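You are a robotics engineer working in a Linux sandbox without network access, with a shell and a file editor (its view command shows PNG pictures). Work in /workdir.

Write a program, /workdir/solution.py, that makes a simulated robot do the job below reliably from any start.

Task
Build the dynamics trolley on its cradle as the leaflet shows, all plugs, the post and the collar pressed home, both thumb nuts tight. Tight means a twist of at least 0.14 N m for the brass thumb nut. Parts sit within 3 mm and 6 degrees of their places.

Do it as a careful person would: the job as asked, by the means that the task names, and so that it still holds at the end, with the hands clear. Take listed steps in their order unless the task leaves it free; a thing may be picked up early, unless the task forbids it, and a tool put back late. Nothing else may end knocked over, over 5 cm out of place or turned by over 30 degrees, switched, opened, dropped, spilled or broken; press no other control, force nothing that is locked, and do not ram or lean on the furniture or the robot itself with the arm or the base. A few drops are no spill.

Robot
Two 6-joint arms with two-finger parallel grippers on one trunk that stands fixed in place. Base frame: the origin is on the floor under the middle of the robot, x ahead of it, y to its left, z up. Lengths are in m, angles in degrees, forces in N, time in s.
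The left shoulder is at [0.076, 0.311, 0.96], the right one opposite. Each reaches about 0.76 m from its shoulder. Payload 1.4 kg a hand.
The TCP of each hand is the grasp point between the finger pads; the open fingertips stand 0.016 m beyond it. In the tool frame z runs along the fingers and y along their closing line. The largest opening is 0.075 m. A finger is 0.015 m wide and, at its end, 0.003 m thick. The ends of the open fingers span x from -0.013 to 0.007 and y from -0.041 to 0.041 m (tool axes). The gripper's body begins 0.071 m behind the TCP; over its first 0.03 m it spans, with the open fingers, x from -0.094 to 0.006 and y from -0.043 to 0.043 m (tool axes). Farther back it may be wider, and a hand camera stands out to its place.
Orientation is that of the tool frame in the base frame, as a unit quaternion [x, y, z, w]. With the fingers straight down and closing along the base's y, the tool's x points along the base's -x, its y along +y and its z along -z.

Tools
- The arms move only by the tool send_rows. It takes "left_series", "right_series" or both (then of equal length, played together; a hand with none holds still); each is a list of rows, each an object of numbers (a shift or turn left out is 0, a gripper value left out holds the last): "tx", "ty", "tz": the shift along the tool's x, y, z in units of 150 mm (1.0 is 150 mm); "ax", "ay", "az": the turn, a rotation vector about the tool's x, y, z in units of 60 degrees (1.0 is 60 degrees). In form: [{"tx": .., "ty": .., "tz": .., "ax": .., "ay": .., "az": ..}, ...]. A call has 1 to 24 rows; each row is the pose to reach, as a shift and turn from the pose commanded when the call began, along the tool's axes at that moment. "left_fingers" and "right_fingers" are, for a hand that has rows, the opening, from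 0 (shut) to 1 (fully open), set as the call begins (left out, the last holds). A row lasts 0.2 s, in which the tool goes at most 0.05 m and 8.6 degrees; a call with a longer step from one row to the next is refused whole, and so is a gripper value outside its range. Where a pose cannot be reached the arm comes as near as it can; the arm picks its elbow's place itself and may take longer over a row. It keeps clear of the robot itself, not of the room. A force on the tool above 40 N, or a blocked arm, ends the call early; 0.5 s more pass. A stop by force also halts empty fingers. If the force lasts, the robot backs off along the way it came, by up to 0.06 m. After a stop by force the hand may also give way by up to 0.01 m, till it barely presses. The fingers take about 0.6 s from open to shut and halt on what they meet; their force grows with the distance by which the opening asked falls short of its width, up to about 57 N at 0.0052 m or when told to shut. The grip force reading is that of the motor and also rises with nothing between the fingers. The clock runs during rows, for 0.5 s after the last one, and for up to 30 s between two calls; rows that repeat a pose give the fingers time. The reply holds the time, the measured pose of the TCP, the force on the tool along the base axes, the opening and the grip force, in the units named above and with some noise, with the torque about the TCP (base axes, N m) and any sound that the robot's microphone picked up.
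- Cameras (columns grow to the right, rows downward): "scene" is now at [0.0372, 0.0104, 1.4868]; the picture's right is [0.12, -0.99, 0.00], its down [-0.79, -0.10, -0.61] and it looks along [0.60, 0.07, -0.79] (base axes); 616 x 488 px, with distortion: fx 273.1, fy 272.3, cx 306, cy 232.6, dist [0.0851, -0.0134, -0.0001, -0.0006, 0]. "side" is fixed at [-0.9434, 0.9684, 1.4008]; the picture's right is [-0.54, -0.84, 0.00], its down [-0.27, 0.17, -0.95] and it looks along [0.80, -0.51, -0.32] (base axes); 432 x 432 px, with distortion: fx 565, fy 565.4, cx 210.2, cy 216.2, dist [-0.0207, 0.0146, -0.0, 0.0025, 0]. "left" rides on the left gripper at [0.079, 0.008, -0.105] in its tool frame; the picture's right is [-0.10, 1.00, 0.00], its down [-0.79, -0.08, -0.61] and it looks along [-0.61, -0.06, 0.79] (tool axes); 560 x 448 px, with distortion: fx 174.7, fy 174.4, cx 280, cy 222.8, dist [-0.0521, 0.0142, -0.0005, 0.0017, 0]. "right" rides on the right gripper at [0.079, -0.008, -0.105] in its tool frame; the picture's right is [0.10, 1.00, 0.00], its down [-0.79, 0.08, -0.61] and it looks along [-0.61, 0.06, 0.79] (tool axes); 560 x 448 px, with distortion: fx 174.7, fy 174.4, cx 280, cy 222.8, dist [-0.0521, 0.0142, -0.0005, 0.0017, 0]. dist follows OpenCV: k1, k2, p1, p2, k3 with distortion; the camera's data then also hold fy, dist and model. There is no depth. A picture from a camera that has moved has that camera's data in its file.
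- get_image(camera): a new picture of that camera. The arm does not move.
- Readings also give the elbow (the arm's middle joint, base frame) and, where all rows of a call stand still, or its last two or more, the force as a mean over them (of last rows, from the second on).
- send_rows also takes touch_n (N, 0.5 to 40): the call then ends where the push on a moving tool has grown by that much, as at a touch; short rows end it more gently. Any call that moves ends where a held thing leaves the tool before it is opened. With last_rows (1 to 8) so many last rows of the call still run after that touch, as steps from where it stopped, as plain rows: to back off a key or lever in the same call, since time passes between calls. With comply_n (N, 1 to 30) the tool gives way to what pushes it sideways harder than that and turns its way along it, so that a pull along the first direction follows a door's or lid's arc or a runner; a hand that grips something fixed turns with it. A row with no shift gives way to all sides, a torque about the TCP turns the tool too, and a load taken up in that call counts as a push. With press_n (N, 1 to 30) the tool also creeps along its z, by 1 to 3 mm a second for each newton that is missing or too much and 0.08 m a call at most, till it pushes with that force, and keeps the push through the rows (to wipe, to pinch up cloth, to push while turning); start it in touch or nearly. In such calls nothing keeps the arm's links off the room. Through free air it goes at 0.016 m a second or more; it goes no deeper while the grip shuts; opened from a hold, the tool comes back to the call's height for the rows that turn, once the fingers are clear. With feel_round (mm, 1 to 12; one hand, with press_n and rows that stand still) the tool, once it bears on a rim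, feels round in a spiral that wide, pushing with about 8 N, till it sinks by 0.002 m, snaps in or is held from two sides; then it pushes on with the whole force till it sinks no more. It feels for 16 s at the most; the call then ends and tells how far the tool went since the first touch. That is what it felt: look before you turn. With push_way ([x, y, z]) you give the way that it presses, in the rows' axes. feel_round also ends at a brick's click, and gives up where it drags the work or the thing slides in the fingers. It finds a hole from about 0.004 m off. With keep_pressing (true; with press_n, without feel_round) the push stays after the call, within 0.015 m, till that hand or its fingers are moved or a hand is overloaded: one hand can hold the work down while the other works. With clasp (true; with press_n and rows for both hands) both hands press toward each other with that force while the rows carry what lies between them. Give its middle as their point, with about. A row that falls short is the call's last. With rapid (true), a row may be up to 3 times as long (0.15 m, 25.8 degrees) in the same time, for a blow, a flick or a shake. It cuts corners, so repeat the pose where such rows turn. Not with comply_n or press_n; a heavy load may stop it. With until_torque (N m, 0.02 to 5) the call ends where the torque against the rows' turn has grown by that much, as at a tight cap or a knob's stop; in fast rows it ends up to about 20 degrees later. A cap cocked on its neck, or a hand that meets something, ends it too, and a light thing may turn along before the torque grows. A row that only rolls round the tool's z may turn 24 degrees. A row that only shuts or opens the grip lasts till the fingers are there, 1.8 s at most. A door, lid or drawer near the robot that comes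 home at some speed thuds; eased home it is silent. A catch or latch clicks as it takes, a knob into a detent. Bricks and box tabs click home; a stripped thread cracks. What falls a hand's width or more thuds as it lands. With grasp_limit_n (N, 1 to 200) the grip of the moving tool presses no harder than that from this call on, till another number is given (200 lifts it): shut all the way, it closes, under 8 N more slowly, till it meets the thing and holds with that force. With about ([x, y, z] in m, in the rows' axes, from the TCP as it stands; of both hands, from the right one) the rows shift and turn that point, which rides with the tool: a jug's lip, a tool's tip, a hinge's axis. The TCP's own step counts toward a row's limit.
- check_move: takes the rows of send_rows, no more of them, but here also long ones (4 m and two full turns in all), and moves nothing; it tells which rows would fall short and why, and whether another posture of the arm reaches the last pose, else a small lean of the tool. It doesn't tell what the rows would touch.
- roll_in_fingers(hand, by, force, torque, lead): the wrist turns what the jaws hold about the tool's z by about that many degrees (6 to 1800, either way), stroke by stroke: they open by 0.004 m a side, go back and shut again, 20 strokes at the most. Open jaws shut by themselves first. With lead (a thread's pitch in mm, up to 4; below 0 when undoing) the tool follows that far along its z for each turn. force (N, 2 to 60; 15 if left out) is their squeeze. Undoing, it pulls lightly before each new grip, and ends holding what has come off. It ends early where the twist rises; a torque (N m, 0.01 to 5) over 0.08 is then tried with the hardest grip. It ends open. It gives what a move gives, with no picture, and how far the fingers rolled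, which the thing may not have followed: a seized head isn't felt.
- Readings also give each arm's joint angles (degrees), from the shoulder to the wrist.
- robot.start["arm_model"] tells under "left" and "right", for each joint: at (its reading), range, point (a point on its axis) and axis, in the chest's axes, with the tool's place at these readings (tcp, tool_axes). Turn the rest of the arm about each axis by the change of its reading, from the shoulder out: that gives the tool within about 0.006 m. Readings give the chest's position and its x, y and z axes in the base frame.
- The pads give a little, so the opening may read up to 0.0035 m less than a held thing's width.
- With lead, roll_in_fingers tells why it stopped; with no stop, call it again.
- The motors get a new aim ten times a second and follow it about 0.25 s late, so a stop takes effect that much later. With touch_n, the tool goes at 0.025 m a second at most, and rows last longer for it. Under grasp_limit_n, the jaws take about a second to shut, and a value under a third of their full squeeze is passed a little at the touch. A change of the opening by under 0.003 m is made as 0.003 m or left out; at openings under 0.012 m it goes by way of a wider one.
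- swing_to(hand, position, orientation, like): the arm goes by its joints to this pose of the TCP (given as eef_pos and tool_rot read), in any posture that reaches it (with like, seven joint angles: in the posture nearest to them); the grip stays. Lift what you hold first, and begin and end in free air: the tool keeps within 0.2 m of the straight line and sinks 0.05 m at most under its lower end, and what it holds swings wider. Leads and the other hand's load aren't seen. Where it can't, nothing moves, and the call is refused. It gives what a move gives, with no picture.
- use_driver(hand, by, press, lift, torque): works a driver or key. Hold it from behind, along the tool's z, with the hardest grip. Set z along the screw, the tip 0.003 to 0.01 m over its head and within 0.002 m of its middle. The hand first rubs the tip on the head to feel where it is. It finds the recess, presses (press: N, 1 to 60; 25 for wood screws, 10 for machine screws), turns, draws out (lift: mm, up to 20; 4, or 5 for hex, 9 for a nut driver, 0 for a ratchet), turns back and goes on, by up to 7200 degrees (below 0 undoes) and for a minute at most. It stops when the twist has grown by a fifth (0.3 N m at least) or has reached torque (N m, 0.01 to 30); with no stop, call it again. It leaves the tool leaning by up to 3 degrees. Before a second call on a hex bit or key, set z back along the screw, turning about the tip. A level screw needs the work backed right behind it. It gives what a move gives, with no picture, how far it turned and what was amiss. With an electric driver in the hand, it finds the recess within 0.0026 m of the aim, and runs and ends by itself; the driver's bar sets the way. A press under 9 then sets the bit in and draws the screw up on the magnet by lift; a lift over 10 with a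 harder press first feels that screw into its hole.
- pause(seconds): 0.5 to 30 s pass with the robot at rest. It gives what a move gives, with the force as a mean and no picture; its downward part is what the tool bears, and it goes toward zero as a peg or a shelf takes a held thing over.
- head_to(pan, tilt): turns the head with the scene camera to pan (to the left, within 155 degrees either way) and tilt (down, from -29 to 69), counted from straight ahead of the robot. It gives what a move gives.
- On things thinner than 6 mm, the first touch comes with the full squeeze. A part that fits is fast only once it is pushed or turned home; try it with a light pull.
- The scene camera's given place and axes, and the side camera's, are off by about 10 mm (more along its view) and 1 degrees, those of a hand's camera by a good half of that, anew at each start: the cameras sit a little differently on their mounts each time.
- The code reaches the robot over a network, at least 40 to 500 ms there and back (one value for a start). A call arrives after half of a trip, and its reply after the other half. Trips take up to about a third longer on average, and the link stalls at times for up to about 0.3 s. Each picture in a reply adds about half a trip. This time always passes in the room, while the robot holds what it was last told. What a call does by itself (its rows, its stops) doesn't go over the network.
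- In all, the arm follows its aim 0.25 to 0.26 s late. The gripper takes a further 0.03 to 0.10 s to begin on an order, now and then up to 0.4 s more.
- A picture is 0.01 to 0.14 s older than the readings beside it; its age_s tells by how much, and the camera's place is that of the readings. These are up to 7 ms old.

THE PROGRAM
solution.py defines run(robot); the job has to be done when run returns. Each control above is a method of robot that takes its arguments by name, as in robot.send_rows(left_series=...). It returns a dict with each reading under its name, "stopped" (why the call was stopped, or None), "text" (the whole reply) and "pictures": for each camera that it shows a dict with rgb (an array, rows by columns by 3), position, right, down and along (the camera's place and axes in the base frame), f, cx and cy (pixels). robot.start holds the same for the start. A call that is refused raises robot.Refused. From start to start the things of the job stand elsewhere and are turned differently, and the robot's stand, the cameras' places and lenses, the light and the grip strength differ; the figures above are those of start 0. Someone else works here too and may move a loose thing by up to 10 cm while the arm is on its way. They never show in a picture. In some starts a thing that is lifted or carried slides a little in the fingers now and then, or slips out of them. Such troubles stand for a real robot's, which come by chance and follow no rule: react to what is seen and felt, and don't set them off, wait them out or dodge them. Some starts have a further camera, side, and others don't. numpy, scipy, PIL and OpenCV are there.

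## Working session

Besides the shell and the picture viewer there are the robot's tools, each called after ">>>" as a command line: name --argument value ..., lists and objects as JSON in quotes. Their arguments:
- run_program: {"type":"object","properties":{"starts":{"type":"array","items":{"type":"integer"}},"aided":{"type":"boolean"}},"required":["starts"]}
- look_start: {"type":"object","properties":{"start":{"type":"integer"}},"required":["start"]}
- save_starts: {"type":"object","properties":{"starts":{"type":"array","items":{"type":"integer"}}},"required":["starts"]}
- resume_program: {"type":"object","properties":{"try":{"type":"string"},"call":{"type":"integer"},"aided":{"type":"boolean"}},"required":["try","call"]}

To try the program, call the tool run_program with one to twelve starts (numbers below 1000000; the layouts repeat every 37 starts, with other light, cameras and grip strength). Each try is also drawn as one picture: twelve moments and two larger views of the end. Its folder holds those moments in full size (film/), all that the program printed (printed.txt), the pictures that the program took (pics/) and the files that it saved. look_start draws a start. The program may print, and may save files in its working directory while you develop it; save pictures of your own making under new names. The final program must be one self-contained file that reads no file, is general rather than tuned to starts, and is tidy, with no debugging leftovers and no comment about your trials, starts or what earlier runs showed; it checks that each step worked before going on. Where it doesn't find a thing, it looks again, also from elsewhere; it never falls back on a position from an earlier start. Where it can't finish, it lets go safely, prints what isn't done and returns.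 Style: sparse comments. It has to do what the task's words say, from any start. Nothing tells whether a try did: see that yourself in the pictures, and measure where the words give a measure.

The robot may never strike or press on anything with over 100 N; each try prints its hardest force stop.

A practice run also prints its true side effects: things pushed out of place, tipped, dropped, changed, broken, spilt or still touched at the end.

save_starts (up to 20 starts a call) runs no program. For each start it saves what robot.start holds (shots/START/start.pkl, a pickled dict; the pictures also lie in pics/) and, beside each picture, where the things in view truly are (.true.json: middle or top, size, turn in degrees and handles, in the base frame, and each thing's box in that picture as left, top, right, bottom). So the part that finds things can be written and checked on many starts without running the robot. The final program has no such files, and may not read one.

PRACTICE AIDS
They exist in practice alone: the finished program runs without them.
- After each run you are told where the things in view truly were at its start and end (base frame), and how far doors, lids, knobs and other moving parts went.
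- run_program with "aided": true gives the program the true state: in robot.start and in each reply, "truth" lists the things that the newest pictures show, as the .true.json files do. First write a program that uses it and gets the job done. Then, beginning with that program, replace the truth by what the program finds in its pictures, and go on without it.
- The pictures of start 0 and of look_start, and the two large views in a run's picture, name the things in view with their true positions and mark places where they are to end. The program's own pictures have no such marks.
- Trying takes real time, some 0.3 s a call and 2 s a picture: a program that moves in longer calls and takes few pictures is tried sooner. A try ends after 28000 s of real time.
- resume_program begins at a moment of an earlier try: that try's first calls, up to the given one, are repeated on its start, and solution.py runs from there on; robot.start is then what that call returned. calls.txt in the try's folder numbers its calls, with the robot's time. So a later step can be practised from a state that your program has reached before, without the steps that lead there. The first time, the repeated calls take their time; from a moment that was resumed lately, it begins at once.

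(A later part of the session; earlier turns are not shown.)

```bash
cd /workdir && cat src/j_build.py src/k_turn.py src/l_run.py
```

```text
class Handler(Planner):
    """Picks parts up, passes them on and lays them down."""

    def holder(self, part):
        return part.parent if part.parent in self.hands else None

    def grip_on(self, part):
        hand = part.parent
        return Grip(hand, inv(part.local), hand.width)

    def way_out(self, hand, tool, width):
        """An opening, and the direction in which the open fingers get clear most freely."""
        options = []
        for play, share in itertools.product((PLAY, PLAY + 4, PLAY + 10), (1, 0.5, 0)):
            opening, way = min(max(width + play, 13), 75), unit(share * EZ - (1 - share) * tool[:3, 2])
            tools = np.array([at(*way * d) @ tool for d in range(0, 46, 5)])
            gaps = self.gaps(tools, hand_points(hand.name, opening), 7)
            options.append((gaps.min() + 0.5 * gaps.mean() + 0.3 * min(hand.room(tools).min(), 8), opening, way))
        return max(options, key=lambda option: option[0])[1:]

    def let_go(self, hand):
        hand.held = None
        opening, way = self.way_out(hand, hand.pose, max(hand.width, hand.opening - PLAY))
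        self.relax(hand, opening)
        self.slide(hand, at(*way * 40) @ hand.pose, 8)

    def back_off(self, hand):
        """Leaves a part to the other hand."""
        hand.held = None
        self.relax(hand, max(hand.width + PLAY, hand.opening, 13))
        self.slide(hand, hand.pose @ at(z=-55), 8)

    def shut(self, hand, part, width, squeeze):
        self.relax(hand, 0, grasp_limit_n=squeeze)
        hand.width = width
        for _ in range(3):
            if hand.opening > width + 1:
                self.relax(hand)
        if not self.grips_something(hand) or hand.opening > width + 2:
            raise Trouble(f'the {hand.name} fingers missed the {part.name}')

    @staticmethod
    def grips_something(hand):
        return hand.opening > hand.width - 4.5

    def close_on(self, part, grip):
        hand, tool = grip.hand, part.pose @ grip.pose
        self.slide(hand, tool, 7, free=False)
        if self.settle(hand, tool, apply(tool, (0, 0, 12)), spread((0.9, 0.9, 0.8), 1.5), 5) > 4:
            raise Trouble(f'the {hand.name} fingers do not get to the {part.name}')
        self.shut(hand, part, grip.width, part.kind.squeeze)
        hand.held = part

    def approach(self, part, grip):
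        """Brings the open fingers close to a part that stands still, and makes sure that it is there."""
        hand = grip.hand
        opening, way = self.way_out(hand, part.pose @ grip.pose, grip.width)
        self.travel(hand, at(*way * 45) @ part.pose @ grip.pose, opening)
        first = self.look(hand, *self.surroundings(part), part).get(part, 0)
        if first >= part.kind.shows:
            self.slide(hand, at(*way * 16) @ part.pose @ grip.pose)
        if min(first, self.look(hand, *self.surroundings(part), part).get(part, 1)) < part.kind.shows:
            raise Trouble(f'the {part.name} is not where it was')

    def grasp(self, part, grip):
        self.approach(part, grip)
        self.close_on(part, grip)
        part.loosen(spread((0.4, 0.4, 0.1), (0.3, 0.3, 1)))
        self.look(grip.hand, *self.surroundings(part), part)
        part.attach(grip.hand)
        part.loosen(spread(0.25, 0.7))

    def lift(self, part, height):
        hand = self.holder(part)
        self.slide(hand, at(z=height) @ hand.pose, 6, free=False)
        self.check_hold(part)

    def check_hold(self, part, *others):
        """Looks at a held part, and follows it if it has slid in the fingers."""
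        hand = self.holder(part)
        if not self.grips_something(hand):
            raise Trouble(f'the {part.name} slipped out')
        self.look(hand, *others)
        before, sight = self.belief.save(), (hand.picture, hand.camera, self.bodies(), [part])
        score = self.belief.fit(*sight).get(part, 1)
        for reach in (2, 5) if score < 0.7 else ():
            best = self.belief.save()
            self.belief.restore(before)
            part.loosen(spread((reach, 0.3, reach), (1, 3 * reach, 1)), hand.pose)
            slid = self.belief.fit(*sight).get(part, 0)
            if slid > max(score + 0.15, 0.4):
                score = slid
            else:
                self.belief.restore(best)
        if score < part.kind.shows:
            raise Trouble(f'the {part.name} does not show in the fingers')

    def hand_over(self, part, grip):
        giver, taker = self.holder(part), grip.hand
        pose = self.meeting(part, self.grip_on(part), grip)
        if pose is None:
            raise Trouble(f'the hands cannot meet at the {part.name}')
        self.travel(giver, pose @ inv(part.local))
        self.check_hold(part)
        self.travel(taker, part.pose @ grip.pose @ at(z=-45), max(grip.width + PLAY, 13))
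        self.look(taker, part)
        self.slide(taker, part.pose @ grip.pose @ at(z=-22))
        self.check_hold(part)
        self.look(taker, part)
        self.close_on(part, grip)
        part.loosen(spread(0.3, 1))
        self.look(giver, part)
        self.look(taker, part)
        part.attach(taker)
        self.back_off(giver)
        part.loosen(spread(0.3, 1))
        self.check_hold(part)
        self.look(giver, part)

    def set_down(self, part):
        """Lays a held part on a free spot of the table."""
        hand, kind = self.holder(part), part.kind
        spots = np.array([(x, y, TABLE) for x in range(220, 480, 30) for y in range(-240, 241, 30)], float)
        free = self.gaps(np.eye(4), spots[:, None] + 12 * EZ, 150, [self.table]) - kind.shape.radius
        spots = spots[np.argsort(-np.minimum(free, 40) - 0.03 * hand.side * spots[:, 1])[:8]]
        rests = [rest @ same for rest in resting_poses(kind) for same in kind.same]
        hanging = turn(EY, 180) @ part.local
        rests.append(at(*-apply(hanging, kind.shape.centre) * (1, 1, 0)) @ hanging)
        points, options = np.vstack([self.load_points(hand), hand_points(hand.name, hand.opening + PLAY)]), []
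        for rest in rests:
            tool = rest @ inv(part.local)
            tool = at(z=0.5 - apply(tool, points)[:, 2].min()) @ tool
            drop = apply(tool @ part.local, kind.shape.corners)[:, 2].min()
            tools = np.array([at(*spot) @ turn(EZ, yaw) @ tool for spot in spots for yaw in range(0, 360, 20)])
            room = np.minimum(hand.room(tools), hand.room(at(z=40) @ tools))
            costs = 0.3 * drop + tool[2, 2] + 3 * (rest is rests[-1]) - 0.03 * np.minimum(room, 25)
            options += [(cost, T) for cost, T in zip(costs[room > 6], tools[room > 6])]
        for _, tool in sorted(options, key=lambda option: option[0])[:300]:
            if self.gaps(tool, points, 12, [self.table]) >= 12:
                self.travel(hand, at(z=35) @ tool)
                self.slide(hand, tool, 5, free=False)
                part.attach(self.table)
                return self.let_go(hand)
        raise Trouble(f'there is no room to lay the {part.name} down')


class Fitter(Handler):
    """Sets held parts into their seats."""

    def watch(self, hand, part, tool):
        """Takes the free hand's camera to where it sees the seat from another side; returns that hand."""
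        other, point = self.other(hand), apply(tool @ part.local, part.shape.centre)
        self.send(other, [other.aim], 13)
        tools, sights, lengths = self.viewpoints(other, point, 130, 0.03)
        own = unit(point - (tool @ hand.mount)[:3, 3])
        merits = norm(np.cross(sights, own)) * norm(sights[:, :2]) ** 0.5 / lengths
        points = apply(tools, np.vstack([hand_points(other.name, other.opening, False), (-44, 0, -150), (-44, 0, -200)]))
        merits *= (other.side * (points[..., 1] - point[1])).min(1) > -45
        for q in (hand.q, hand.joints(tool)):
            merits *= hand.shape.distance(apply(inv(hand.pose_at(q)), points), 25).min(1) >= 25
            merits *= norm(points[:, :, None] - hand.spheres(q)[7:]).min((1, 2)) > 70
        bodies, found = self.bodies(), []
        wanted = [bodies.index(b) for b in self.family(part.carrier) + [part]]
        for k in np.argsort(-merits)[:min(np.count_nonzero(merits), 300)]:
            q = other.joints(tools[k])
            if (all(norm(sights[k] - sights[j]) > 0.15 for _, j in found)
                    and all(self.arms_gap(other, q, p, 22) >= 22 for p in (hand.q, hand.joints(tool)))
                    and self.gaps(tools[k], self.load_points(other), 20) >= 20):
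                scene = [(b.shape, tools[k] if b is other else b.pose) for b in bodies]
                outline = Outline(other.picture, tools[k] @ other.camera.local, scene, wanted)
                mine = outline.body == wanted[-1]
                near = ~mine & (norm(outline.points - point) < 60)
                found.append((merits[k] * np.sqrt(mine.sum() * near.sum()) * lengths[k] ** 0.5, k))
                if len(found) == 10:
                    break
        for _, k in sorted(found, reverse=True):
            path = self.route(other, other.joints(tools[k]), 0)
            if path:
                self.follow(other, path)
                return [other]
        return []

    def offset(self, part):
        """The part's shift off its seat along the world's axes, and its angle to it."""
        seats = part.carrier.pose @ part.place @ part.kind.same
        seat = seats[np.argmax((seats[:, :3, :3] * part.pose[:3, :3]).sum((1, 2)))]
        turned = rotvec(seat[:3, :3].T @ part.pose[:3, :3])
        return part.pose[:3, 3] - seat[:3, 3], np.degrees(norm(turned[:2] if part.kind.round else turned))

    def height(self, part):
        return self.offset(part)[0][2]

    def is_started(self, part):
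        shift, degrees = self.offset(part)
        return norm(shift[:2]) < 2 and degrees < 5 and shift[2] < part.travel - 3

    def study(self, eyes, part):
        for eye in eyes:
            if eye is self.holder(part):
                self.check_hold(part, *self.family(self.cradle))
            else:
                self.look(eye, *self.family(self.cradle), part)

    def insert(self, part):
        """Carries a held part to its seat and lowers it in; returns the hands that have it in view."""
        hand, grip = self.holder(part), self.grip_on(part)
        stand = Stand(self, hand, part, part.carrier.pose @ part.place, grip.pose[None], np.array([grip.width]), part.travel + 10, 1)
        cost, tool = stand.best(0)
        if cost == np.inf:
            raise Trouble(f'the {part.name} cannot be set in with this grip')
        part.place = inv(part.carrier.pose) @ tool @ part.local
        self.travel(hand, at(z=part.travel + 14) @ tool)
        eyes = [hand] + self.watch(hand, part, tool)
        for aside in ((0, 0), (0, 0), (1, 0), (-1, 0), (0, 1), (0, -1)):
            if self.enter(part, eyes, aside):
                return eyes
        raise Trouble(f'the {part.name} does not go in')

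    def enter(self, part, eyes, aside):
        """Lines the part up over its seat and lowers it; returns whether it found its way in."""
        hand, travel = self.holder(part), part.travel

        def above(height, aside=aside):
            return at(*aside, height) @ part.carrier.pose @ part.place @ inv(part.local)

        shoulder = np.eye(6)[1] / hand.jacobian((part.carrier.pose @ part.place)[:3, 3])[2, 1]
        self.study(eyes, part)
        self.slide(hand, hand.pose_at(hand.joints(above(travel)) + 4 * shoulder), 5)
        self.study(eyes, part)
        ready = hand.pose_at(hand.joints(above(travel)) + 3.5 * shoulder)
        self.settle(hand, ready, (ready @ part.local)[:3, 3], spread((0.45, 0.45, 1.3), 1.0))
        self.follow(hand, [hand.q + shoulder * (travel - 2.5 - self.height(part)) * share for share in (0.5, 1)], free=False)
        self.slide(hand, above(max(self.height(part) - 7, -1)), 3, free=False)
        if self.height(part) > travel - 3:
            self.push(hand, -(6 if part.kind.pressed else 3) * EZ, point=part.pose[:3, 3])
        if self.height(part) > travel - 3:
            part.loosen(spread(0.3, 0.7))
            return False
        self.slide(hand, above(-1, (0, 0)), 5, free=False)
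        return True

    def press(self, part):
        """Pushes the held part down, ever harder if it has to snap home; returns whether it snapped."""
        hand, point = self.holder(part), part.pose[:3, 3]
        for force in (6, 12, 18, 24, 29) if part.kind.pressed else (3,):
            snapped = 'snap' in self.push(hand, -force * EZ, point=point).get('heard', '')
            if snapped:
                break
        for force in (1, 0):
            self.push(hand, -force * EZ, point=point)
        return snapped

    def finish(self, part, eyes):
        """Presses the part home, lets it go and sees whether it sits right."""
        hand = self.holder(part)
        snapped = self.press(part)
        part.attach(part.carrier)
        self.let_go(hand)
        self.chassis.loosen(spread((0.3, 0.3, 0.05), (0.05, 0.05, 0.2)))
        part.loosen(spread((0.7, 0.7, 1.5), 1.5))
        score = max(self.look(eye, *self.family(self.cradle)).get(part, 0) for eye in eyes)
        for eye in eyes[1:]:
            self.travel(eye, eye.home)
        shift, degrees = self.offset(part)
        if score < part.kind.shows or norm(shift) > 3 or degrees > 6 or (part.kind.pressed and not snapped):
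            raise Trouble(f'the {part.name} is not home')
        part.put(part.carrier, part.place, spread(0.4, 0.5))
        part.seated = True
class Turner(Fitter):
    """Screws the thumb nuts down."""

    THREAD, FULL_TURN, NOTCH = 5.8, 2150, 15
    # With this squeeze the pads slip at about 0.27 N m: well over what is asked, and too little to strip the thread.
    SQUEEZE, TIGHT = 42, 0.15

    def strokes(self, nut, seat):
        """A hand, and its grips in the seat's frame along the longest clockwise stroke that it can make."""
        poses, widths, costs, _ = nut.kind.grips
        chosen = np.flatnonzero((poses[:, 2, 2] < -0.3) & (costs < costs.min() + 1))
        best, count = (-np.inf, None, None), len(nut.kind.same)
        for hand in self.hands:
            stand = Stand(self, hand, nut, seat, poses[chosen], widths[chosen] + 4, 6, 1)
            for n, i in enumerate(chosen):
                ring = np.tile(stand.costs[n], 2)
                for first, length in itertools.product(range(count), range(4, 12)):
                    merit = length - 1.5 * ring[first:first + length].max() - 2 * costs[i]
                    if merit > best[0]:
                        tools = stand.tools[n, (first + np.arange(length)[::-1]) % count]
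                        gap = self.gaps(tools, hand_points(hand.name, widths[i] + PLAY + 4), 6.5, [nut]).min()
                        steady = np.abs(np.diff(hand.joints(tools), axis=0)).max() < 1
                        merit -= 0.7 * (6.5 - gap)
                        if steady and gap > 2.5 and merit > best[0]:
                            best = merit, hand, inv(seat) @ tools
        if best[1] is None:
            raise Trouble('no hand can turn the nut')
        return best[1:]

    def nut_place(self, nut, turned):
        return at(z=-self.THREAD * min(turned / self.FULL_TURN, 1)) @ nut.place

    def arc(self, hand, nut, grips, advance):
        """Joint angles along a stroke, which follows the thread and bears down a little."""
        places = [self.nut_place(nut, nut.turned + advance * k) for k in range(len(grips))]
        return list(hand.joints(at(z=-0.5) @ nut.carrier.pose @ np.array(places) @ grips))

    def twists(self, hand, nut, path):
        """Makes a stroke notch by notch and yields the clockwise twist that the joints give at each."""
        for before, q in zip(path, path[1:]):
            self.follow(hand, list(np.linspace(before, q, 4)[1:]), free=False)
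            yield (hand.torque + np.cross(hand.pose[:3, 3] - nut.pose[:3, 3], hand.force) / 1000)[2]

    def tighten(self, nut):
        hand, grips = self.strokes(nut, nut.carrier.pose @ self.nut_place(nut, np.inf))
        width, sweep = nut.kind.grips[1][0], self.NOTCH * (len(grips) - 1)
        self.approach(nut, Grip(hand, grips[0], width + 4))
        self.slide(hand, nut.pose @ grips[0], 7, opening=width + PLAY + 4)

        def rewind():
            self.relax(hand, width + PLAY + 4)
            self.follow(hand, self.arc(hand, nut, grips, 0)[-2::-1])

        def take_hold():
            nut.local = self.nut_place(nut, nut.turned)
            if nut.turned % 500 < sweep:
                self.look(hand, *self.surroundings(nut))
            tool = nut.pose @ grips[0]
            self.settle(hand, tool, apply(tool, (0, 0, 12)), spread(1.3, 2), 3)
            self.shut(hand, nut, width, self.SQUEEZE)

        while nut.turned + sweep < self.FULL_TURN:
            take_hold()
            self.follow(hand, self.arc(hand, nut, grips, self.NOTCH)[1:], free=False)
            nut.turned += sweep
            rewind()
        # Strokes with open fingers tell how much of the twist is the joints' own friction.
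        idle = []
        for _ in range(2):
            idle.append(list(self.twists(hand, nut, self.arc(hand, nut, grips, 0))))
            rewind()
        wanted = self.TIGHT + min(0.4 * np.std(np.subtract(*idle)), 0.05)
        felt, limit, end = [], nut.turned + sweep + 450, np.inf
        while nut.turned < min(end, limit):
            take_hold()
            for twist, friction in zip(self.twists(hand, nut, self.arc(hand, nut, grips, self.NOTCH)), np.mean(idle, 0)):
                nut.turned += self.NOTCH
                felt.append(twist - friction)
                if end == np.inf and len(felt) >= 3 and np.mean(felt[-3:]) > wanted:
                    end = max(nut.turned + self.NOTCH, self.FULL_TURN + 75)
                if nut.turned >= end:
                    break
            else:
                rewind()
        self.let_go(hand)
        nut.put(nut.carrier, self.nut_place(nut, np.inf), spread((0.3, 0.3, 2.5), 0.5))
        self.look(hand, *self.family(self.cradle))
        left = self.height(nut) + self.THREAD
        if end == np.inf or left > 2.5:
            nut.turned = self.FULL_TURN * np.clip(1 - left / self.THREAD, 0, 0.9)
            raise Trouble('the nut is not tight')
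        nut.put(nut.carrier, self.nut_place(nut, np.inf), spread(0.3, 0.5))
class Builder(Turner):
    """Works through the leaflet and deals with what goes wrong."""

    ATTEMPTS = 6

    def __init__(self, robot):
        super().__init__(robot)
        self.todo = list(STEPS)

    def bring(self, part, whim):
        """Takes a part from wherever it is to its seat."""
        if self.holder(part):
            _, grips = self.plan(part, self.grip_on(part), whim)
            if grips is None:
                self.set_down(part)
                self.refind(part)
        if not self.holder(part):
            _, grips = self.plan(part, None, whim)
            if grips is None:
                raise Trouble(f'no grip brings the {part.name} to its place')
            started = self.is_started(part)
            self.grasp(part, grips[0])
            if started:
                return self.finish(part, [grips[0].hand])
            self.lift(part, 32)
        for grip in grips[1:]:
            self.hand_over(part, grip)
        self.finish(part, self.insert(part))

    def withdraw(self):
        """Gets both hands into free air, whatever they were doing."""
        for hand in self.hands:
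            self.relax(hand)
            if hand.held and hand.held.parent is hand and not self.grips_something(hand):
                self.lose(hand.held, hand.pose[:3, 3])
            if hand.held and hand.held.parent is not hand:
                hand.held = None
        for hand in sorted(self.hands, key=lambda hand: hand.held is not None):
            other = self.other(hand)
            if not hand.held and other.held and norm(hand.pose[:3, 3] - other.pose[:3, 3]) < 150:
                self.back_off(hand)
            elif self.clearance(hand, [hand.q], 10)[0] < 10:
                if hand.held:
                    self.slide(hand, at(z=hand.held.travel + 10) @ hand.pose, 6, free=False)
                else:
                    self.let_go(hand)

    def mount(self, name, carrier, place, travel):
        part = min((p for p in self.parts if p.name == name and not p.seated), key=lambda p: not p.found)
        part.carrier, part.place, part.travel = next(b for b in self.things if b.name == carrier), place, travel
        part.turned = 0
        for attempt in range(self.ATTEMPTS):
            try:
                if attempt:
                    self.withdraw()
                if (attempt or not part.found) and not self.holder(part) and not part.seated:
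                    self.refind(part)
                if not part.seated:
                    self.bring(part, 0.5 * attempt)
                if name == 'nut':
                    self.tighten(part)
                return
            except Trouble as trouble:
                print(f'The {name}, attempt {attempt + 1}: {trouble}.')
        raise Trouble(f'the {name} could not be fitted')

    def build(self):
        self.survey()
        while self.todo:
            self.mount(*self.todo[0])
            del self.todo[0]
        self.park()

    def give_up(self):
        """Lays down what is held and takes the hands away, as far as that can be done."""
        steps = [self.withdraw] + [functools.partial(self.set_down, p) for p in self.parts if self.holder(p)] + [self.park]
        for action in steps:
            try:
                action()
            except Trouble as trouble:
                print(f'While clearing away: {trouble}.')


def run(robot):
    builder = Builder(robot)
    try:
        builder.build()
    except Trouble as trouble:
        builder.give_up()
        print(f'Stopped: {trouble}. Not done:', ', '.join(name for name, *_ in builder.todo) or 'parking the hands')
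    else:
        print('The trolley is built.')
```

```bash
cd /workdir && cat dev/lib.py dev/go.py dev/ed.py dev/lg.sh dev/mock.py dev/show.py dev/truth.py tmp/all.py tmp/pl.py tmp/q.py
```

```text
import sys,os,pickle,time,glob,traceback,json
sys.path.insert(0,'/workdir/dev')
for _f in sorted(glob.glob('/workdir/src/*.py')): exec(compile(open(_f).read(),_f,'exec'))
np.set_printoptions(precision=2,suppress=True,linewidth=170)
from show import grid,lab
from truth import things
def overlay(pic,cam,bodies,wanted,scale=3,box=None,flip=True):
    im=cv2.resize(np.clip(pic.rgb[...,::-1],0,255).astype(np.uint8),None,fx=scale,fy=scale,interpolation=cv2.INTER_CUBIC)
    o=Outline(pic,cam,[(b.shape,b.pose) for b in bodies],[bodies.index(b) for b in wanted],3)
    if len(o.uv):
        for (u,v),m in zip((o.uv+.5)*scale-.5,o.match()): cv2.circle(im,(int(u*16),int(v*16)),13,(0,255,0) if m>.3 else (255,0,255),-1,cv2.LINE_AA,4)
    if box: im=im[box[1]*scale:box[3]*scale,box[0]*scale:box[2]*scale]
    return cv2.rotate(im,cv2.ROTATE_180) if flip else im
class Rec:
    """Records all calls."""
    def __init__(s,robot,n=0): s.robot=robot; s.start=robot.start; s.Refused=robot.Refused; s.log=[]; s.n=n; s.t=0; s.truth=None
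    def __getattr__(s,name):
        if name.startswith('__'): raise AttributeError(name)
        def f(**k):
            r=getattr(s.robot,name)(**k); s.n+=1; s.log.append((s.n,name,k,r)); s.t=r.get('time_s',s.t)
            if 'truth' in r and name=='get_image': s.truth=r['truth']
            return r
        return f
    def save(s): pickle.dump((s.start,s.log),open('log.pkl','wb'))
class Replay:
    Refused=RuntimeError
    def __init__(s,run): s.start,s.log=pickle.load(open(glob.glob(f'/workdir/runs/{run}*/log.pkl')[0],'rb')); s.i=0; s.n=0; s.t=0; s.truth=None
    def __getattr__(s,name):
        if name.startswith('__'): raise AttributeError(name)
        def f(**k):
            n,nm,kk,r=s.log[s.i]; assert nm==name,(n,nm,name); s.i+=1; s.n=n; s.t=r.get('time_s',s.t)
            if 'truth' in r and name=='get_image': s.truth=r['truth']
            return r
        return f
def dump(c,name):
    r=c.robot; c.robot=None
    try:
        class P(pickle.Pickler):
            def persistent_id(s,o):
                for k,v in c.kinds.items():
                    if o is v: return ('kind',k)
                    if o is v.shape: return ('shape',k)
                if o is c.kinds: return ('kinds',0)
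        for h in c.hands: h.picture._tones={}
        P(open(name,'wb')).dump(c)
    finally: c.robot=r
def load(name,robot=None):
    kinds=make_kinds()
    class U(pickle.Unpickler):
        def persistent_load(s,p): return kinds if p[0]=='kinds' else kinds[p[1]] if p[0]=='kind' else kinds[p[1]].shape
    c=U(open(name,'rb')).load(); c.robot=robot; return c
def fmt(v,n=1): return '['+' '.join(f'{x:.{n}f}' for x in np.ravel(v))+']'
def six(d): return fmt(d[:3])+fmt(np.degrees(d[3:]))
def talkative(base):
    class Dev(base):
        def say(s,*a): print(f'#{s.robot.n} {s.robot.t:.0f}s',*a,flush=True)
        def call(s,control,**k):
            r=super().call(control,**k)
            extra=[l for l in r['text'].split('\n') if l.strip() and not l.startswith(('time_s','left_','right_','chest','head')) and 'joints allow' not in l]
            if extra: s.say('   TEXT',' | '.join(extra)[:400],fmt(max((h.force for h in s.hands),key=norm)))
            return r
        def look(s,hand,*wanted):
            before=wanted[-1].pose if wanted else None; cam=hand.camera.pose
            sc=super().look(hand,*wanted)
            focus=getattr(s,'focus',None); s.compare()
            if wanted:
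                p=focus if focus in wanted else wanted[-1]; first=wanted[0]
                ref=s.chassis if (s.chassis in wanted and p.parent in s.hands) else p.parent if p.parent in s.hands else hand
                s.say(f'  look {hand.name[0]}',first.name,f'{sc.get(first,9):.2f}',p.name,f'{sc.get(p,9):.2f}','local',six(unstep(inv(s.ref)@p.local)) if p.parent in s.hands and getattr(s,'refp',None) is p.parent else '', 'doubt',six(np.sqrt(np.abs(np.diag(s.belief.doubt(p,ref))))))
                s.picture(hand,p,wanted)
            return sc
        def compare(s):
            names={'wheel set':'wheel set','ballast block':'ballast','trolley deck':'deck','brass mass':'brass mass','red mass':'red mass','timing card':'card','axle keeper':'keeper','brass thumb nut':'nut','mass post':'post','grip collar':'collar','card clip':'clip','red buffer':'buffer','tow hitch':'tow eye'}
            told=s.__dict__.setdefault('_told',{})
            for t in s.robot.truth or []:
                ps=[p for p in s.parts if p.name==names.get(t['name'])]
                if ps and all(p.found for p in ps) and s.robot.n>14:
                    d=min((np.array(t['centre'])*1000-apply(p.pose,p.shape.centre) for p in ps),key=norm)
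                    if norm(d)>9 and norm(told.get(t['name'],0)-d)>6: s.say('  TRUTH',t['name'],fmt(d,0),t['centre'],t['yaw'],t['tilt']); told[t['name']]=d
        def settle(s,hand,*a,**k):
            n=s.robot.n; r=super().settle(hand,*a,**k); s.say(f'  settle {r:.2f} in',s.robot.n-n); return r
        def offset(s,part):
            o=super().offset(part); h=s.holder(part); t=' '.join(['    offset',fmt(o[0]),f'{o[1]:.1f}',fmt(h.force) if h else '',f'{h.opening:.1f}' if h else ''])
            if t!=getattr(s,'_last','') and norm(o[0])<80: s.say(t)
            s._last=t; return o
        def check_hold(s,part,*o):
            before=part.local.copy()
            try: super().check_hold(part,*o)
            finally:
                hand=part.parent; ol=Outline(hand.picture,hand.camera.pose,[(b.shape,b.pose) for b in s.bodies()],[s.bodies().index(part)])
                s.say('  hold',hand.name[0],part.name,f'{ol.match().mean() if len(ol.uv) else 9:.2f} n{len(ol.uv)}','moved',six(unstep(inv(before)@part.local)),f'{hand.opening:.1f}'); s.picture(hand,part,[*o,part])
        def picture(s,hand,p,wanted):
            os.makedirs('ov',exist_ok=True)
            uv=hand.picture.project(apply(inv(hand.camera.pose),apply(p.pose,p.shape.centre)))
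            u,v=np.clip(uv,(90,70),hand.picture.size-(90,70)).astype(int)
            try: cv2.imwrite(f'ov/{s.robot.n:04d}.jpg',lab(overlay(hand.picture,hand.camera.pose,s.bodies(),list(wanted),3,(u-90,v-70,u+90,v+70)),f'{s.robot.n} {hand.name[0]} {p.name}'))
            except Exception as e: print(e)
        def twists(s,*a):
            out=[]
            try:
                for t in super().twists(*a): out.append(t); yield t
            finally: s.say('  twists',fmt(out,2),a[1].turned,f'{a[0].opening:.1f}')
        def strokes(s,*a):
            h,g=super().strokes(*a); s.say('STROKES',h.name,len(g),round(np.degrees(np.arccos(-g[0,2,2])))); return h,g
        def close_on(s,part,grip):
            s.ref,s.refp=inv(grip.pose),grip.hand
            try: super().close_on(part,grip)
            finally: s.say('  closed',f'{grip.hand.opening:.1f}/{grip.width:.1f}',six(unstep(inv(part.pose@grip.pose)@grip.hand.pose)))
        def plan(s,part,*a):
            t=time.time(); r=super().plan(part,*a); s.focus=part
            lean=lambda T:round(np.degrees(np.arccos(np.clip(-T[2,2],-1,1))))
            s.say('PLAN',part.name,f'{r[0]:.1f}',[(g.hand.name[0],round(float(g.width)),lean(part.pose@g.pose)) for g in r[1] or []],f'{time.time()-t:.0f}s'); return r
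        def inspect(s,part,spot):
            r=super().inspect(part,spot); s.say('inspect',part.name,fmt(spot),r,six(unstep(part.pose))); return r
    Dev.__qualname__=Dev.__name__='Dev'; globals()['Dev']=Dev
    return Dev
def sheet(run,ns,cols=3):
    d=glob.glob(f'/workdir/runs/{run}*')[0]
    fs=[f for f in sorted(glob.glob(d+'/ov/*.jpg')) if int(f[-8:-4]) in ns]
    grid([cv2.imread(f) for f in fs],cols)
import contextlib
TOP=globals().get('Builder') or Turner
def refresh(c):
    c.cradle.shape=cradle_shape(); c.chassis.shape=chassis_shape()
@contextlib.contextmanager
def quiet():
    with open('log.txt','w') as f, contextlib.redirect_stdout(f): yield
    print(''.join(open('log.txt').readlines()[-1:])[:200])
def zoom(run,ns,cols=3,crop=(120,90,420,330),s=1):
    d=glob.glob(f'/workdir/runs/{run}*')[0]; ims=[]
    for n in ns:
        im=cv2.imread(f'{d}/ov/{n:04d}.jpg')[crop[1]:crop[3],crop[0]:crop[2]]; ims.append(lab(cv2.resize(im,None,fx=s,fy=s,interpolation=cv2.INTER_AREA if s<1 else cv2.INTER_CUBIC),n))
    grid(ims,cols)
"""python3 dev/go.py FIRST LAST [RUN CALL]: writes a dev solution.py"""
import sys,glob
a,b=sys.argv[1:3]
if len(sys.argv)>3:
    d=glob.glob(f'/workdir/runs/{sys.argv[3]}*')[0]
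    init=f"r=Rec(robot,{sys.argv[4]}); c=load('{d}/s{sys.argv[4]}.pkl',r); refresh(c)"; first='pass'
else: init='r=Rec(robot); c=Dev(r)'; first="c.survey(); c.say('surveyed'); dump(c,f's{r.n}.pkl')"
open('/workdir/solution.py','w').write(f'''import sys; sys.path.insert(0,'/workdir/dev')
from lib import *
Dev=talkative(TOP)
def run(robot):
    {init}
    with quiet():
        try:
            {first}
            for k in range({a},{b}):
                c.mount(*STEPS[k]); c.say('DONE',k,STEPS[k][0]); dump(c,f's{{r.n}}.pkl')
        except Exception: traceback.print_exc(file=sys.stdout); dump(c,f'x{{r.n}}.pkl')
    r.save()
''')
class Edit:
    def __init__(s,f): s.f='/workdir/'+(f if '/' in f else [x for x in ('src/'+y for y in __import__('os').listdir('/workdir/src')) if x.startswith('src/'+f+'_')][0]); s.s=open(s.f).read()
    def __call__(s,a,b):
        assert a in s.s,a
        s.s=s.s.replace(a,b); open(s.f,'w').write(s.s); return s
    def between(s,a,b,new):
        i=s.s.index(a); j=s.s.index(b,i) if b else len(s.s); s.s=s.s[:i]+new+s.s[j:]; open(s.f,'w').write(s.s); return s
#!/bin/bash
# lg.sh RUN FROM TO
awk -v a=$2 -v b=$3 '/^#/{n=substr($1,2)+0} n>=a&&n<=b' /workdir/runs/$1/log.txt | sed -E 's/^(#[0-9]+) [0-9]+s +/\1 /; s/ local  doubt.*//; s/ doubt.*//; s/the commanded pose is now the measured one//; s/-0\.0/0/g; s/([ \[])0\.0/\10/g' | cut -c1-170
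import sys; sys.path.insert(0,'/workdir/tmp')
from pl import *
def mock(c,verbose=False):
    W={}
    def follow(hand,path,**k):
        hand.q=hand.aim=path[-1]; c.rows=getattr(c,'rows',0)+len(path)
        if k.get('opening') is not None: hand.opening=k['opening']
    def send(hand,aims,opening=None,**k):
        if opening is not None: hand.opening=opening or W[hand]
    co,w=c.close_on,c.watch
    def close_on(p,g): W[g.hand]=g.width; co(p,g)
    def watch(hand,part,*a):
        t=time.time(); r=w(hand,part,*a); s=[part.pose[:3,3]-h.camera.pose[:3,3] for h in [hand]+r]
        c.seen=(f'{norm(s[1]):.0f}mm{np.degrees(np.arccos(unit(s[0])@unit(s[1]))):.0f}d' if r else 'NOEYE')+(f'({time.time()-t:.0f}s)' if time.time()-t>4 else ''); return r
    c.follow,c.send,c.close_on,c.watch=follow,send,close_on,watch
    c.look=lambda h,*w:{b:1 for b in w}; c.swing=lambda *a:None; c.settle=lambda *a,**k:0; c.push=lambda *a,**k:{"heard":"snap"}; c.check_hold=lambda *a:None
    return c
import pickle,sys,cv2,numpy as np
def load(run): return pickle.load(open(f'/workdir/runs/{run}/log.pkl','rb'))
def virt(p,target=None,f=700,size=(800,560),uv=None):
    K=np.array([[p['f'],0,p['cx']],[0,p['fy'],p['cy']],[0,0,1]])
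    R=np.array([p['right'],p['down'],p['along']]).T
    if target is not None: z=np.array(target)-p['position']
    else:
        x=cv2.undistortPoints(np.array([[uv]],float),K,p['dist'])[0,0]; z=R@np.r_[x,1]
    z/=np.linalg.norm(z); x=-R[:,0]; x=x-z*(x@z); x/=np.linalg.norm(x); V=np.c_[x,np.cross(z,x),z]
    K2=np.array([[f,0,size[0]/2],[0,f,size[1]/2],[0,0,1]])
    m1,m2=cv2.initUndistortRectifyMap(K,p['dist'],V.T@R,K2,size,cv2.CV_32FC1)
    return cv2.remap(p['rgb'][...,::-1],m1,m2,cv2.INTER_CUBIC)
def grid(ims,n,name='/workdir/tmp/a.png'):
    ims=list(ims)
    while len(ims)%n: ims.append(np.zeros_like(ims[0]))
    cv2.imwrite(name,np.vstack([np.hstack(ims[i:i+n]) for i in range(0,len(ims),n)]))
def lab(im,t):
    im=np.ascontiguousarray(im); cv2.putText(im,str(t),(4,16),0,.55,(0,255,255),1,cv2.LINE_AA); return im
import json,numpy as np
def things(s):
    th=[]
    for c in ['scene','left','right','side']:
        try: t=json.load(open(f'/workdir/shots/{s}/pics/000_{c}.true.json'))['things']
        except: continue
        for x in t:
            if not any(y['name']==x['name'] and np.allclose(y['centre'],x['centre'],atol=.002) for y in th): th.append(x)
    return th
import sys; sys.path.insert(0,'/workdir/dev')
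from mock import *
for s in map(int,sys.argv[2:]):
    c=mock(world(s,int(sys.argv[1]),Builder)); out=[]; t=time.time(); pl=c.plan
    def plan(part,*a):
        r=pl(part,*a); c.d=desc(c,part,part.carrier.pose@part.place,r[1]); return r
    c.plan=plan
    for k in range(17):
        c.seen=''; p=assign(c,k); name=p.name; p.turned=0
        try:
            c.bring(p,0); out.append(f'{name[:4]}:{c.d} {c.seen}')
            if name=='nut':
                h,g=c.strokes(p,p.carrier.pose@c.nut_place(p,np.inf)); out[-1]+=f' {h.name[0]}{len(g)}@{np.degrees(np.arccos(-g[0,2,2])):.0f}'
                c.approach(p,Grip(h,g[0],25)); c.slide(h,p.pose@g[0]); c.follow(h,c.arc(h,p,g,15)); c.let_go(h); p.local=c.nut_place(p,np.inf)
        except Trouble as e:
            out.append(f'{name[:4]}:{c.d} !!{e}@'+'<'.join(f.name+str(f.lineno) for f in traceback.extract_tb(e.__traceback__)[2:4]))
            seat_it(p)
            for h in c.hands: h.held=None; h.q=h.home
    print(s,c.cradle.pose[:2,3].round(-1).astype(int),' | '.join(out),round(time.time()-t),flush=True)
import sys; sys.path.insert(0,'/workdir/dev')
from lib import *
LAY=pickle.load(open('/workdir/tmp/layouts.pkl','rb'))
st=pickle.load(open('/workdir/shots/0/start.pkl','rb'))
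KINDS=make_kinds()
def world(s,flip=0,cls=None):
    class R: start=st
    c=(cls or Planner)(R()); L=LAY[s]
    C=L['C'].copy()
    if s in (8,12,13,14,15,21,25,34,36): C[:2,3]=min(3,round(((L['L'][0,3]+L['R'][0,3])/2+45-438)/50))*50+438, round((L['R'][1,3]+312)/50)*50
    for b,T in zip([c.cradle]+c.boards,(C,L['L'],L['R'])): b.local=at(z=-TABLE)@T
    for p in c.parts: p.kind=KINDS[p.name]
    ks=[p for p in c.parts if p.name=='keeper']
    for k in L['keepers']:
        if k['centre'][2]<.755:
            p=ks.pop(); p.parent=c.table; p.local=at(k['centre'][0]*1000,k['centre'][1]*1000,8.6)@turn(EZ,k['yaw']+180*flip)@turn(EX,90)@at(z=-2)
    for h in c.hands: h.q=h.home
    return c
def desc(c,part,seat,chain):
    if chain is None: return 'NONE'
    lean=lambda T:round(np.degrees(np.arccos(np.clip(-T[2,2],-1,1))))
    g=chain[-1]; S=Stand(c,g.hand,part,seat,g.pose[None],np.array([g.width]),part.travel+10,1); T=S.best(0)[1]
    return f"{lean(part.pose@chain[0].pose)}"+''.join(f"{g.hand.name[0].upper()}{'xyz'[np.abs(g.pose[:3,1]).argmax()] if not part.kind.round else ''}" for g in chain)+f"{lean(T)}"
def assign(c,k):
    name,carrier,place,travel=STEPS[k]
    part=[p for p in c.parts if p.name==name and not p.seated][0]
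    part.carrier,part.place,part.travel=[b for b in c.things if b.name==carrier][0],place,travel
    return part
def seat_it(p): p.parent,p.local,p.seated=p.carrier,p.place,True
if __name__=='__main__':
  only=list(map(int,sys.argv[2].split(','))) if sys.argv[2]!='all' else range(17)
  for s in map(int,sys.argv[3:]):
    c=world(s,int(sys.argv[1])); out=[]; t=time.time()
    for k in range(17):
        part=assign(c,k)
        if k in only:
            t1=time.time(); cost,chain=c.plan(part); out.append(f"{part.name[:4]}{'_' if part.parent is c.table else ''}:{desc(c,part,part.carrier.pose@part.place,chain)}/{cost:.0f}"+(f'({time.time()-t1:.0f}s)' if time.time()-t1>8 else ''))
        seat_it(part)
    print(s,c.cradle.pose[:2,3].round(-1).astype(int),' '.join(out),round(time.time()-t),flush=True)
import sys; sys.path.insert(0,'/workdir/dev')
from lib import *
Dev=talkative(TOP)
def states(run,ns):
    d=glob.glob(f'/workdir/runs/{run}')[0]
    st,log=pickle.load(open(d+'/log.pkl','rb')); L={n:(name,k,r) for n,name,k,r in log}
    c=load(sorted(glob.glob(d+'/x*.pkl')+glob.glob(d+'/s*.pkl'),key=os.path.getmtime)[-1])
    for n in ns:
        name,k,r=L[n]
        if name=='get_image': continue
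        for h in c.hands:
            if h.name+'_series' in k or k.get('hand')==h.name:
                h.read(r); P=h.chain.frames(h.q+h.error)[1]
                print(n,h.name,'q',fmt(np.degrees(h.q),0),'tcp',fmt(h.pose[:3,3],0),'cam',fmt(h.camera.pose[:3,3],0),'wrist',fmt(P[3],0),fmt(P[4],0),'F',h.force,r['stopped'] and r['stopped'][:50])
    return c,L
if __name__=='__main__': states(sys.argv[1],map(int,sys.argv[2:]))
```

```bash
cd /workdir && ls runs | tail -12; wc -l runs/023*/log.txt; grep -n -E "DONE|attempt|Error|PLAN" runs/023_start2/log.txt | cut -c1-200; tail -32 runs/023_start2/log.txt | cut -c1-220
```

```text
019_start7
020_start7
021_start7
022_start11
022_start14
022_start2
023_start0
023_start19
023_start2
023_start23
023_start33
023_start7
  118 runs/023_start0/log.txt
  249 runs/023_start19/log.txt
  146 runs/023_start2/log.txt
  157 runs/023_start23/log.txt
  214 runs/023_start33/log.txt
  221 runs/023_start7/log.txt
 1105 total
6:#16 35s PLAN wheel set 2.9 [('l', 7, 30)] 2s
26:#55 101s DONE 0 wheel set
27:#55 101s PLAN wheel set 1.4 [('l', 7, 5)] 1s
47:#94 169s DONE 1 wheel set
48:#94 169s PLAN ballast 2.6 [('l', 60, 30)] 1s
68:#136 235s DONE 2 ballast
69:#136 235s PLAN keeper 4.6 [('l', 40, 40)] 2s
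99:The keeper, attempt 1: the left arm stopped: stopped in row 3 (left hand): the arm was blocked; the commanded pose is now the measured one.
105:#191 314s PLAN keeper 2.2 [('l', 40, 39)] 0s
114:    c.mount(*STEPS[k]); c.say('DONE',k,STEPS[k][0]); dump(c,f's{r.n}.pkl')
117:    self.bring(part, 0.5 * attempt)
145:    raise LinAlgError("SVD did not converge")
146:numpy.linalg.LinAlgError: SVD did not converge
    ~~~~~~~^^^^^^^^^^^
  File "/workdir/src/l_run.py", line 59, in mount
    self.bring(part, 0.5 * attempt)
    ~~~~~~~~~~^^^^^^^^^^^^^^^^^^^^^
  File "/workdir/src/l_run.py", line 28, in bring
    self.finish(part, self.insert(part))
                      ~~~~~~~~~~~^^^^^^
  File "/workdir/src/j_build.py", line 215, in insert
    if self.enter(part, eyes, aside):
       ~~~~~~~~~~^^^^^^^^^^^^^^^^^^^
  File "/workdir/src/j_build.py", line 228, in enter
    self.slide(hand, hand.pose_at(hand.joints(above(travel)) + 4 * shoulder), 5)
    ~~~~~~~~~~^^^^^^^^^^^^^^^^^^^^^^^^^^^^^^^^^^^^^^^^^^^^^^^^^^^^^^^^^^^^^^^^^^
  File "/workdir/src/g_cell.py", line 154, in slide
    self.follow(hand, self.line(hand, T, pace), **options)
                      ~~~~~~~~~^^^^^^^^^^^^^^^
  File "/workdir/src/g_cell.py", line 147, in line
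    count = int(max(norm(T[:3, 3] - start[:3, 3]), 3 * angle(start, T)) / pace) + 1
                                                       ~~~~~^^^^^^^^^^
  File "/workdir/src/a_geom.py", line 64, in angle
    return np.degrees(np.linalg.norm(rotvec(A[:3, :3].T @ B[:3, :3])))
                                     ~~~~~~^^^^^^^^^^^^^^^^^^^^^^^^^
  File "/workdir/src/a_geom.py", line 35, in rotvec
    return w if c > 0 else Rotation.from_matrix(R[:3, :3]).as_rotvec()
                           ~~~~~~~~~~~~~~~~~~~~^^^^^^^^^^^
  File "scipy/spatial/transform/_rotation.pyx", line 1159, in scipy.spatial.transform._rotation.Rotation.from_matrix
    u, s, vh = gufunc(a, signature=signature)
               ~~~~~~^^^^^^^^^^^^^^^^^^^^^^^^
    raise LinAlgError("SVD did not converge")
numpy.linalg.LinAlgError: SVD did not converge
```

```bash
cd /workdir && grep -n -E "DONE|attempt|Error|PLAN" runs/023_start7/log.txt | cut -c1-200; tail -32 runs/023_start7/log.txt | cut -c1-220
```

```text
8:#16 36s PLAN wheel set 1.3 [('l', 7, 5)] 3s
28:#55 105s DONE 0 wheel set
29:#55 105s PLAN wheel set 1.2 [('l', 7, 0)] 2s
49:#90 171s DONE 1 wheel set
50:#90 171s PLAN ballast 1.4 [('l', 60, 10)] 2s
81:#144 253s DONE 2 ballast
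85:#151 271s PLAN keeper 6.5 [('l', 40, 3), ('r', 17, 92)] 3s
116:#213 370s DONE 3 keeper
120:#220 385s PLAN keeper 6.6 [('l', 40, 4), ('r', 17, 86)] 1s
128:The keeper, attempt 1: the left arm stopped: stopped in row 23 (left hand): the held thing left the tool; the commanded pose is now the measured one.
132:#243 432s PLAN keeper 7.0 [('r', 40, 21), ('l', 17, 138)] 6s
164:#298 530s DONE 4 keeper
165:#298 530s PLAN tow eye 3.3 [('r', 31, 40)] 2s
170:The tow eye, attempt 1: the right fingers do not get to the tow eye.
173:#316 562s PLAN tow eye 3.8 [('r', 31, 42)] 0s
182:The tow eye, attempt 2: the tow eye does not show in the fingers.
183:#338 605s PLAN tow eye 2.2 [('r', 31, 40)] 0s
189:    c.mount(*STEPS[k]); c.say('DONE',k,STEPS[k][0]); dump(c,f's{r.n}.pkl')
192:    self.bring(part, 0.5 * attempt)
220:    raise LinAlgError("SVD did not converge")
221:numpy.linalg.LinAlgError: SVD did not converge
    ~~~~~~~^^^^^^^^^^^
  File "/workdir/src/l_run.py", line 59, in mount
    self.bring(part, 0.5 * attempt)
    ~~~~~~~~~~^^^^^^^^^^^^^^^^^^^^^
  File "/workdir/src/l_run.py", line 28, in bring
    self.finish(part, self.insert(part))
                      ~~~~~~~~~~~^^^^^^
  File "/workdir/src/j_build.py", line 215, in insert
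    if self.enter(part, eyes, aside):
       ~~~~~~~~~~^^^^^^^^^^^^^^^^^^^
  File "/workdir/src/j_build.py", line 228, in enter
    self.slide(hand, hand.pose_at(hand.joints(above(travel)) + 4 * shoulder), 5)
    ~~~~~~~~~~^^^^^^^^^^^^^^^^^^^^^^^^^^^^^^^^^^^^^^^^^^^^^^^^^^^^^^^^^^^^^^^^^^
  File "/workdir/src/g_cell.py", line 154, in slide
    self.follow(hand, self.line(hand, T, pace), **options)
                      ~~~~~~~~~^^^^^^^^^^^^^^^
  File "/workdir/src/g_cell.py", line 147, in line
    count = int(max(norm(T[:3, 3] - start[:3, 3]), 3 * angle(start, T)) / pace) + 1
                                                       ~~~~~^^^^^^^^^^
  File "/workdir/src/a_geom.py", line 64, in angle
    return np.degrees(np.linalg.norm(rotvec(A[:3, :3].T @ B[:3, :3])))
                                     ~~~~~~^^^^^^^^^^^^^^^^^^^^^^^^^
  File "/workdir/src/a_geom.py", line 35, in rotvec
    return w if c > 0 else Rotation.from_matrix(R[:3, :3]).as_rotvec()
                           ~~~~~~~~~~~~~~~~~~~~^^^^^^^^^^^
  File "scipy/spatial/transform/_rotation.pyx", line 1159, in scipy.spatial.transform._rotation.Rotation.from_matrix
    u, s, vh = gufunc(a, signature=signature)
               ~~~~~~^^^^^^^^^^^^^^^^^^^^^^^^
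    raise LinAlgError("SVD did not converge")
numpy.linalg.LinAlgError: SVD did not converge
```

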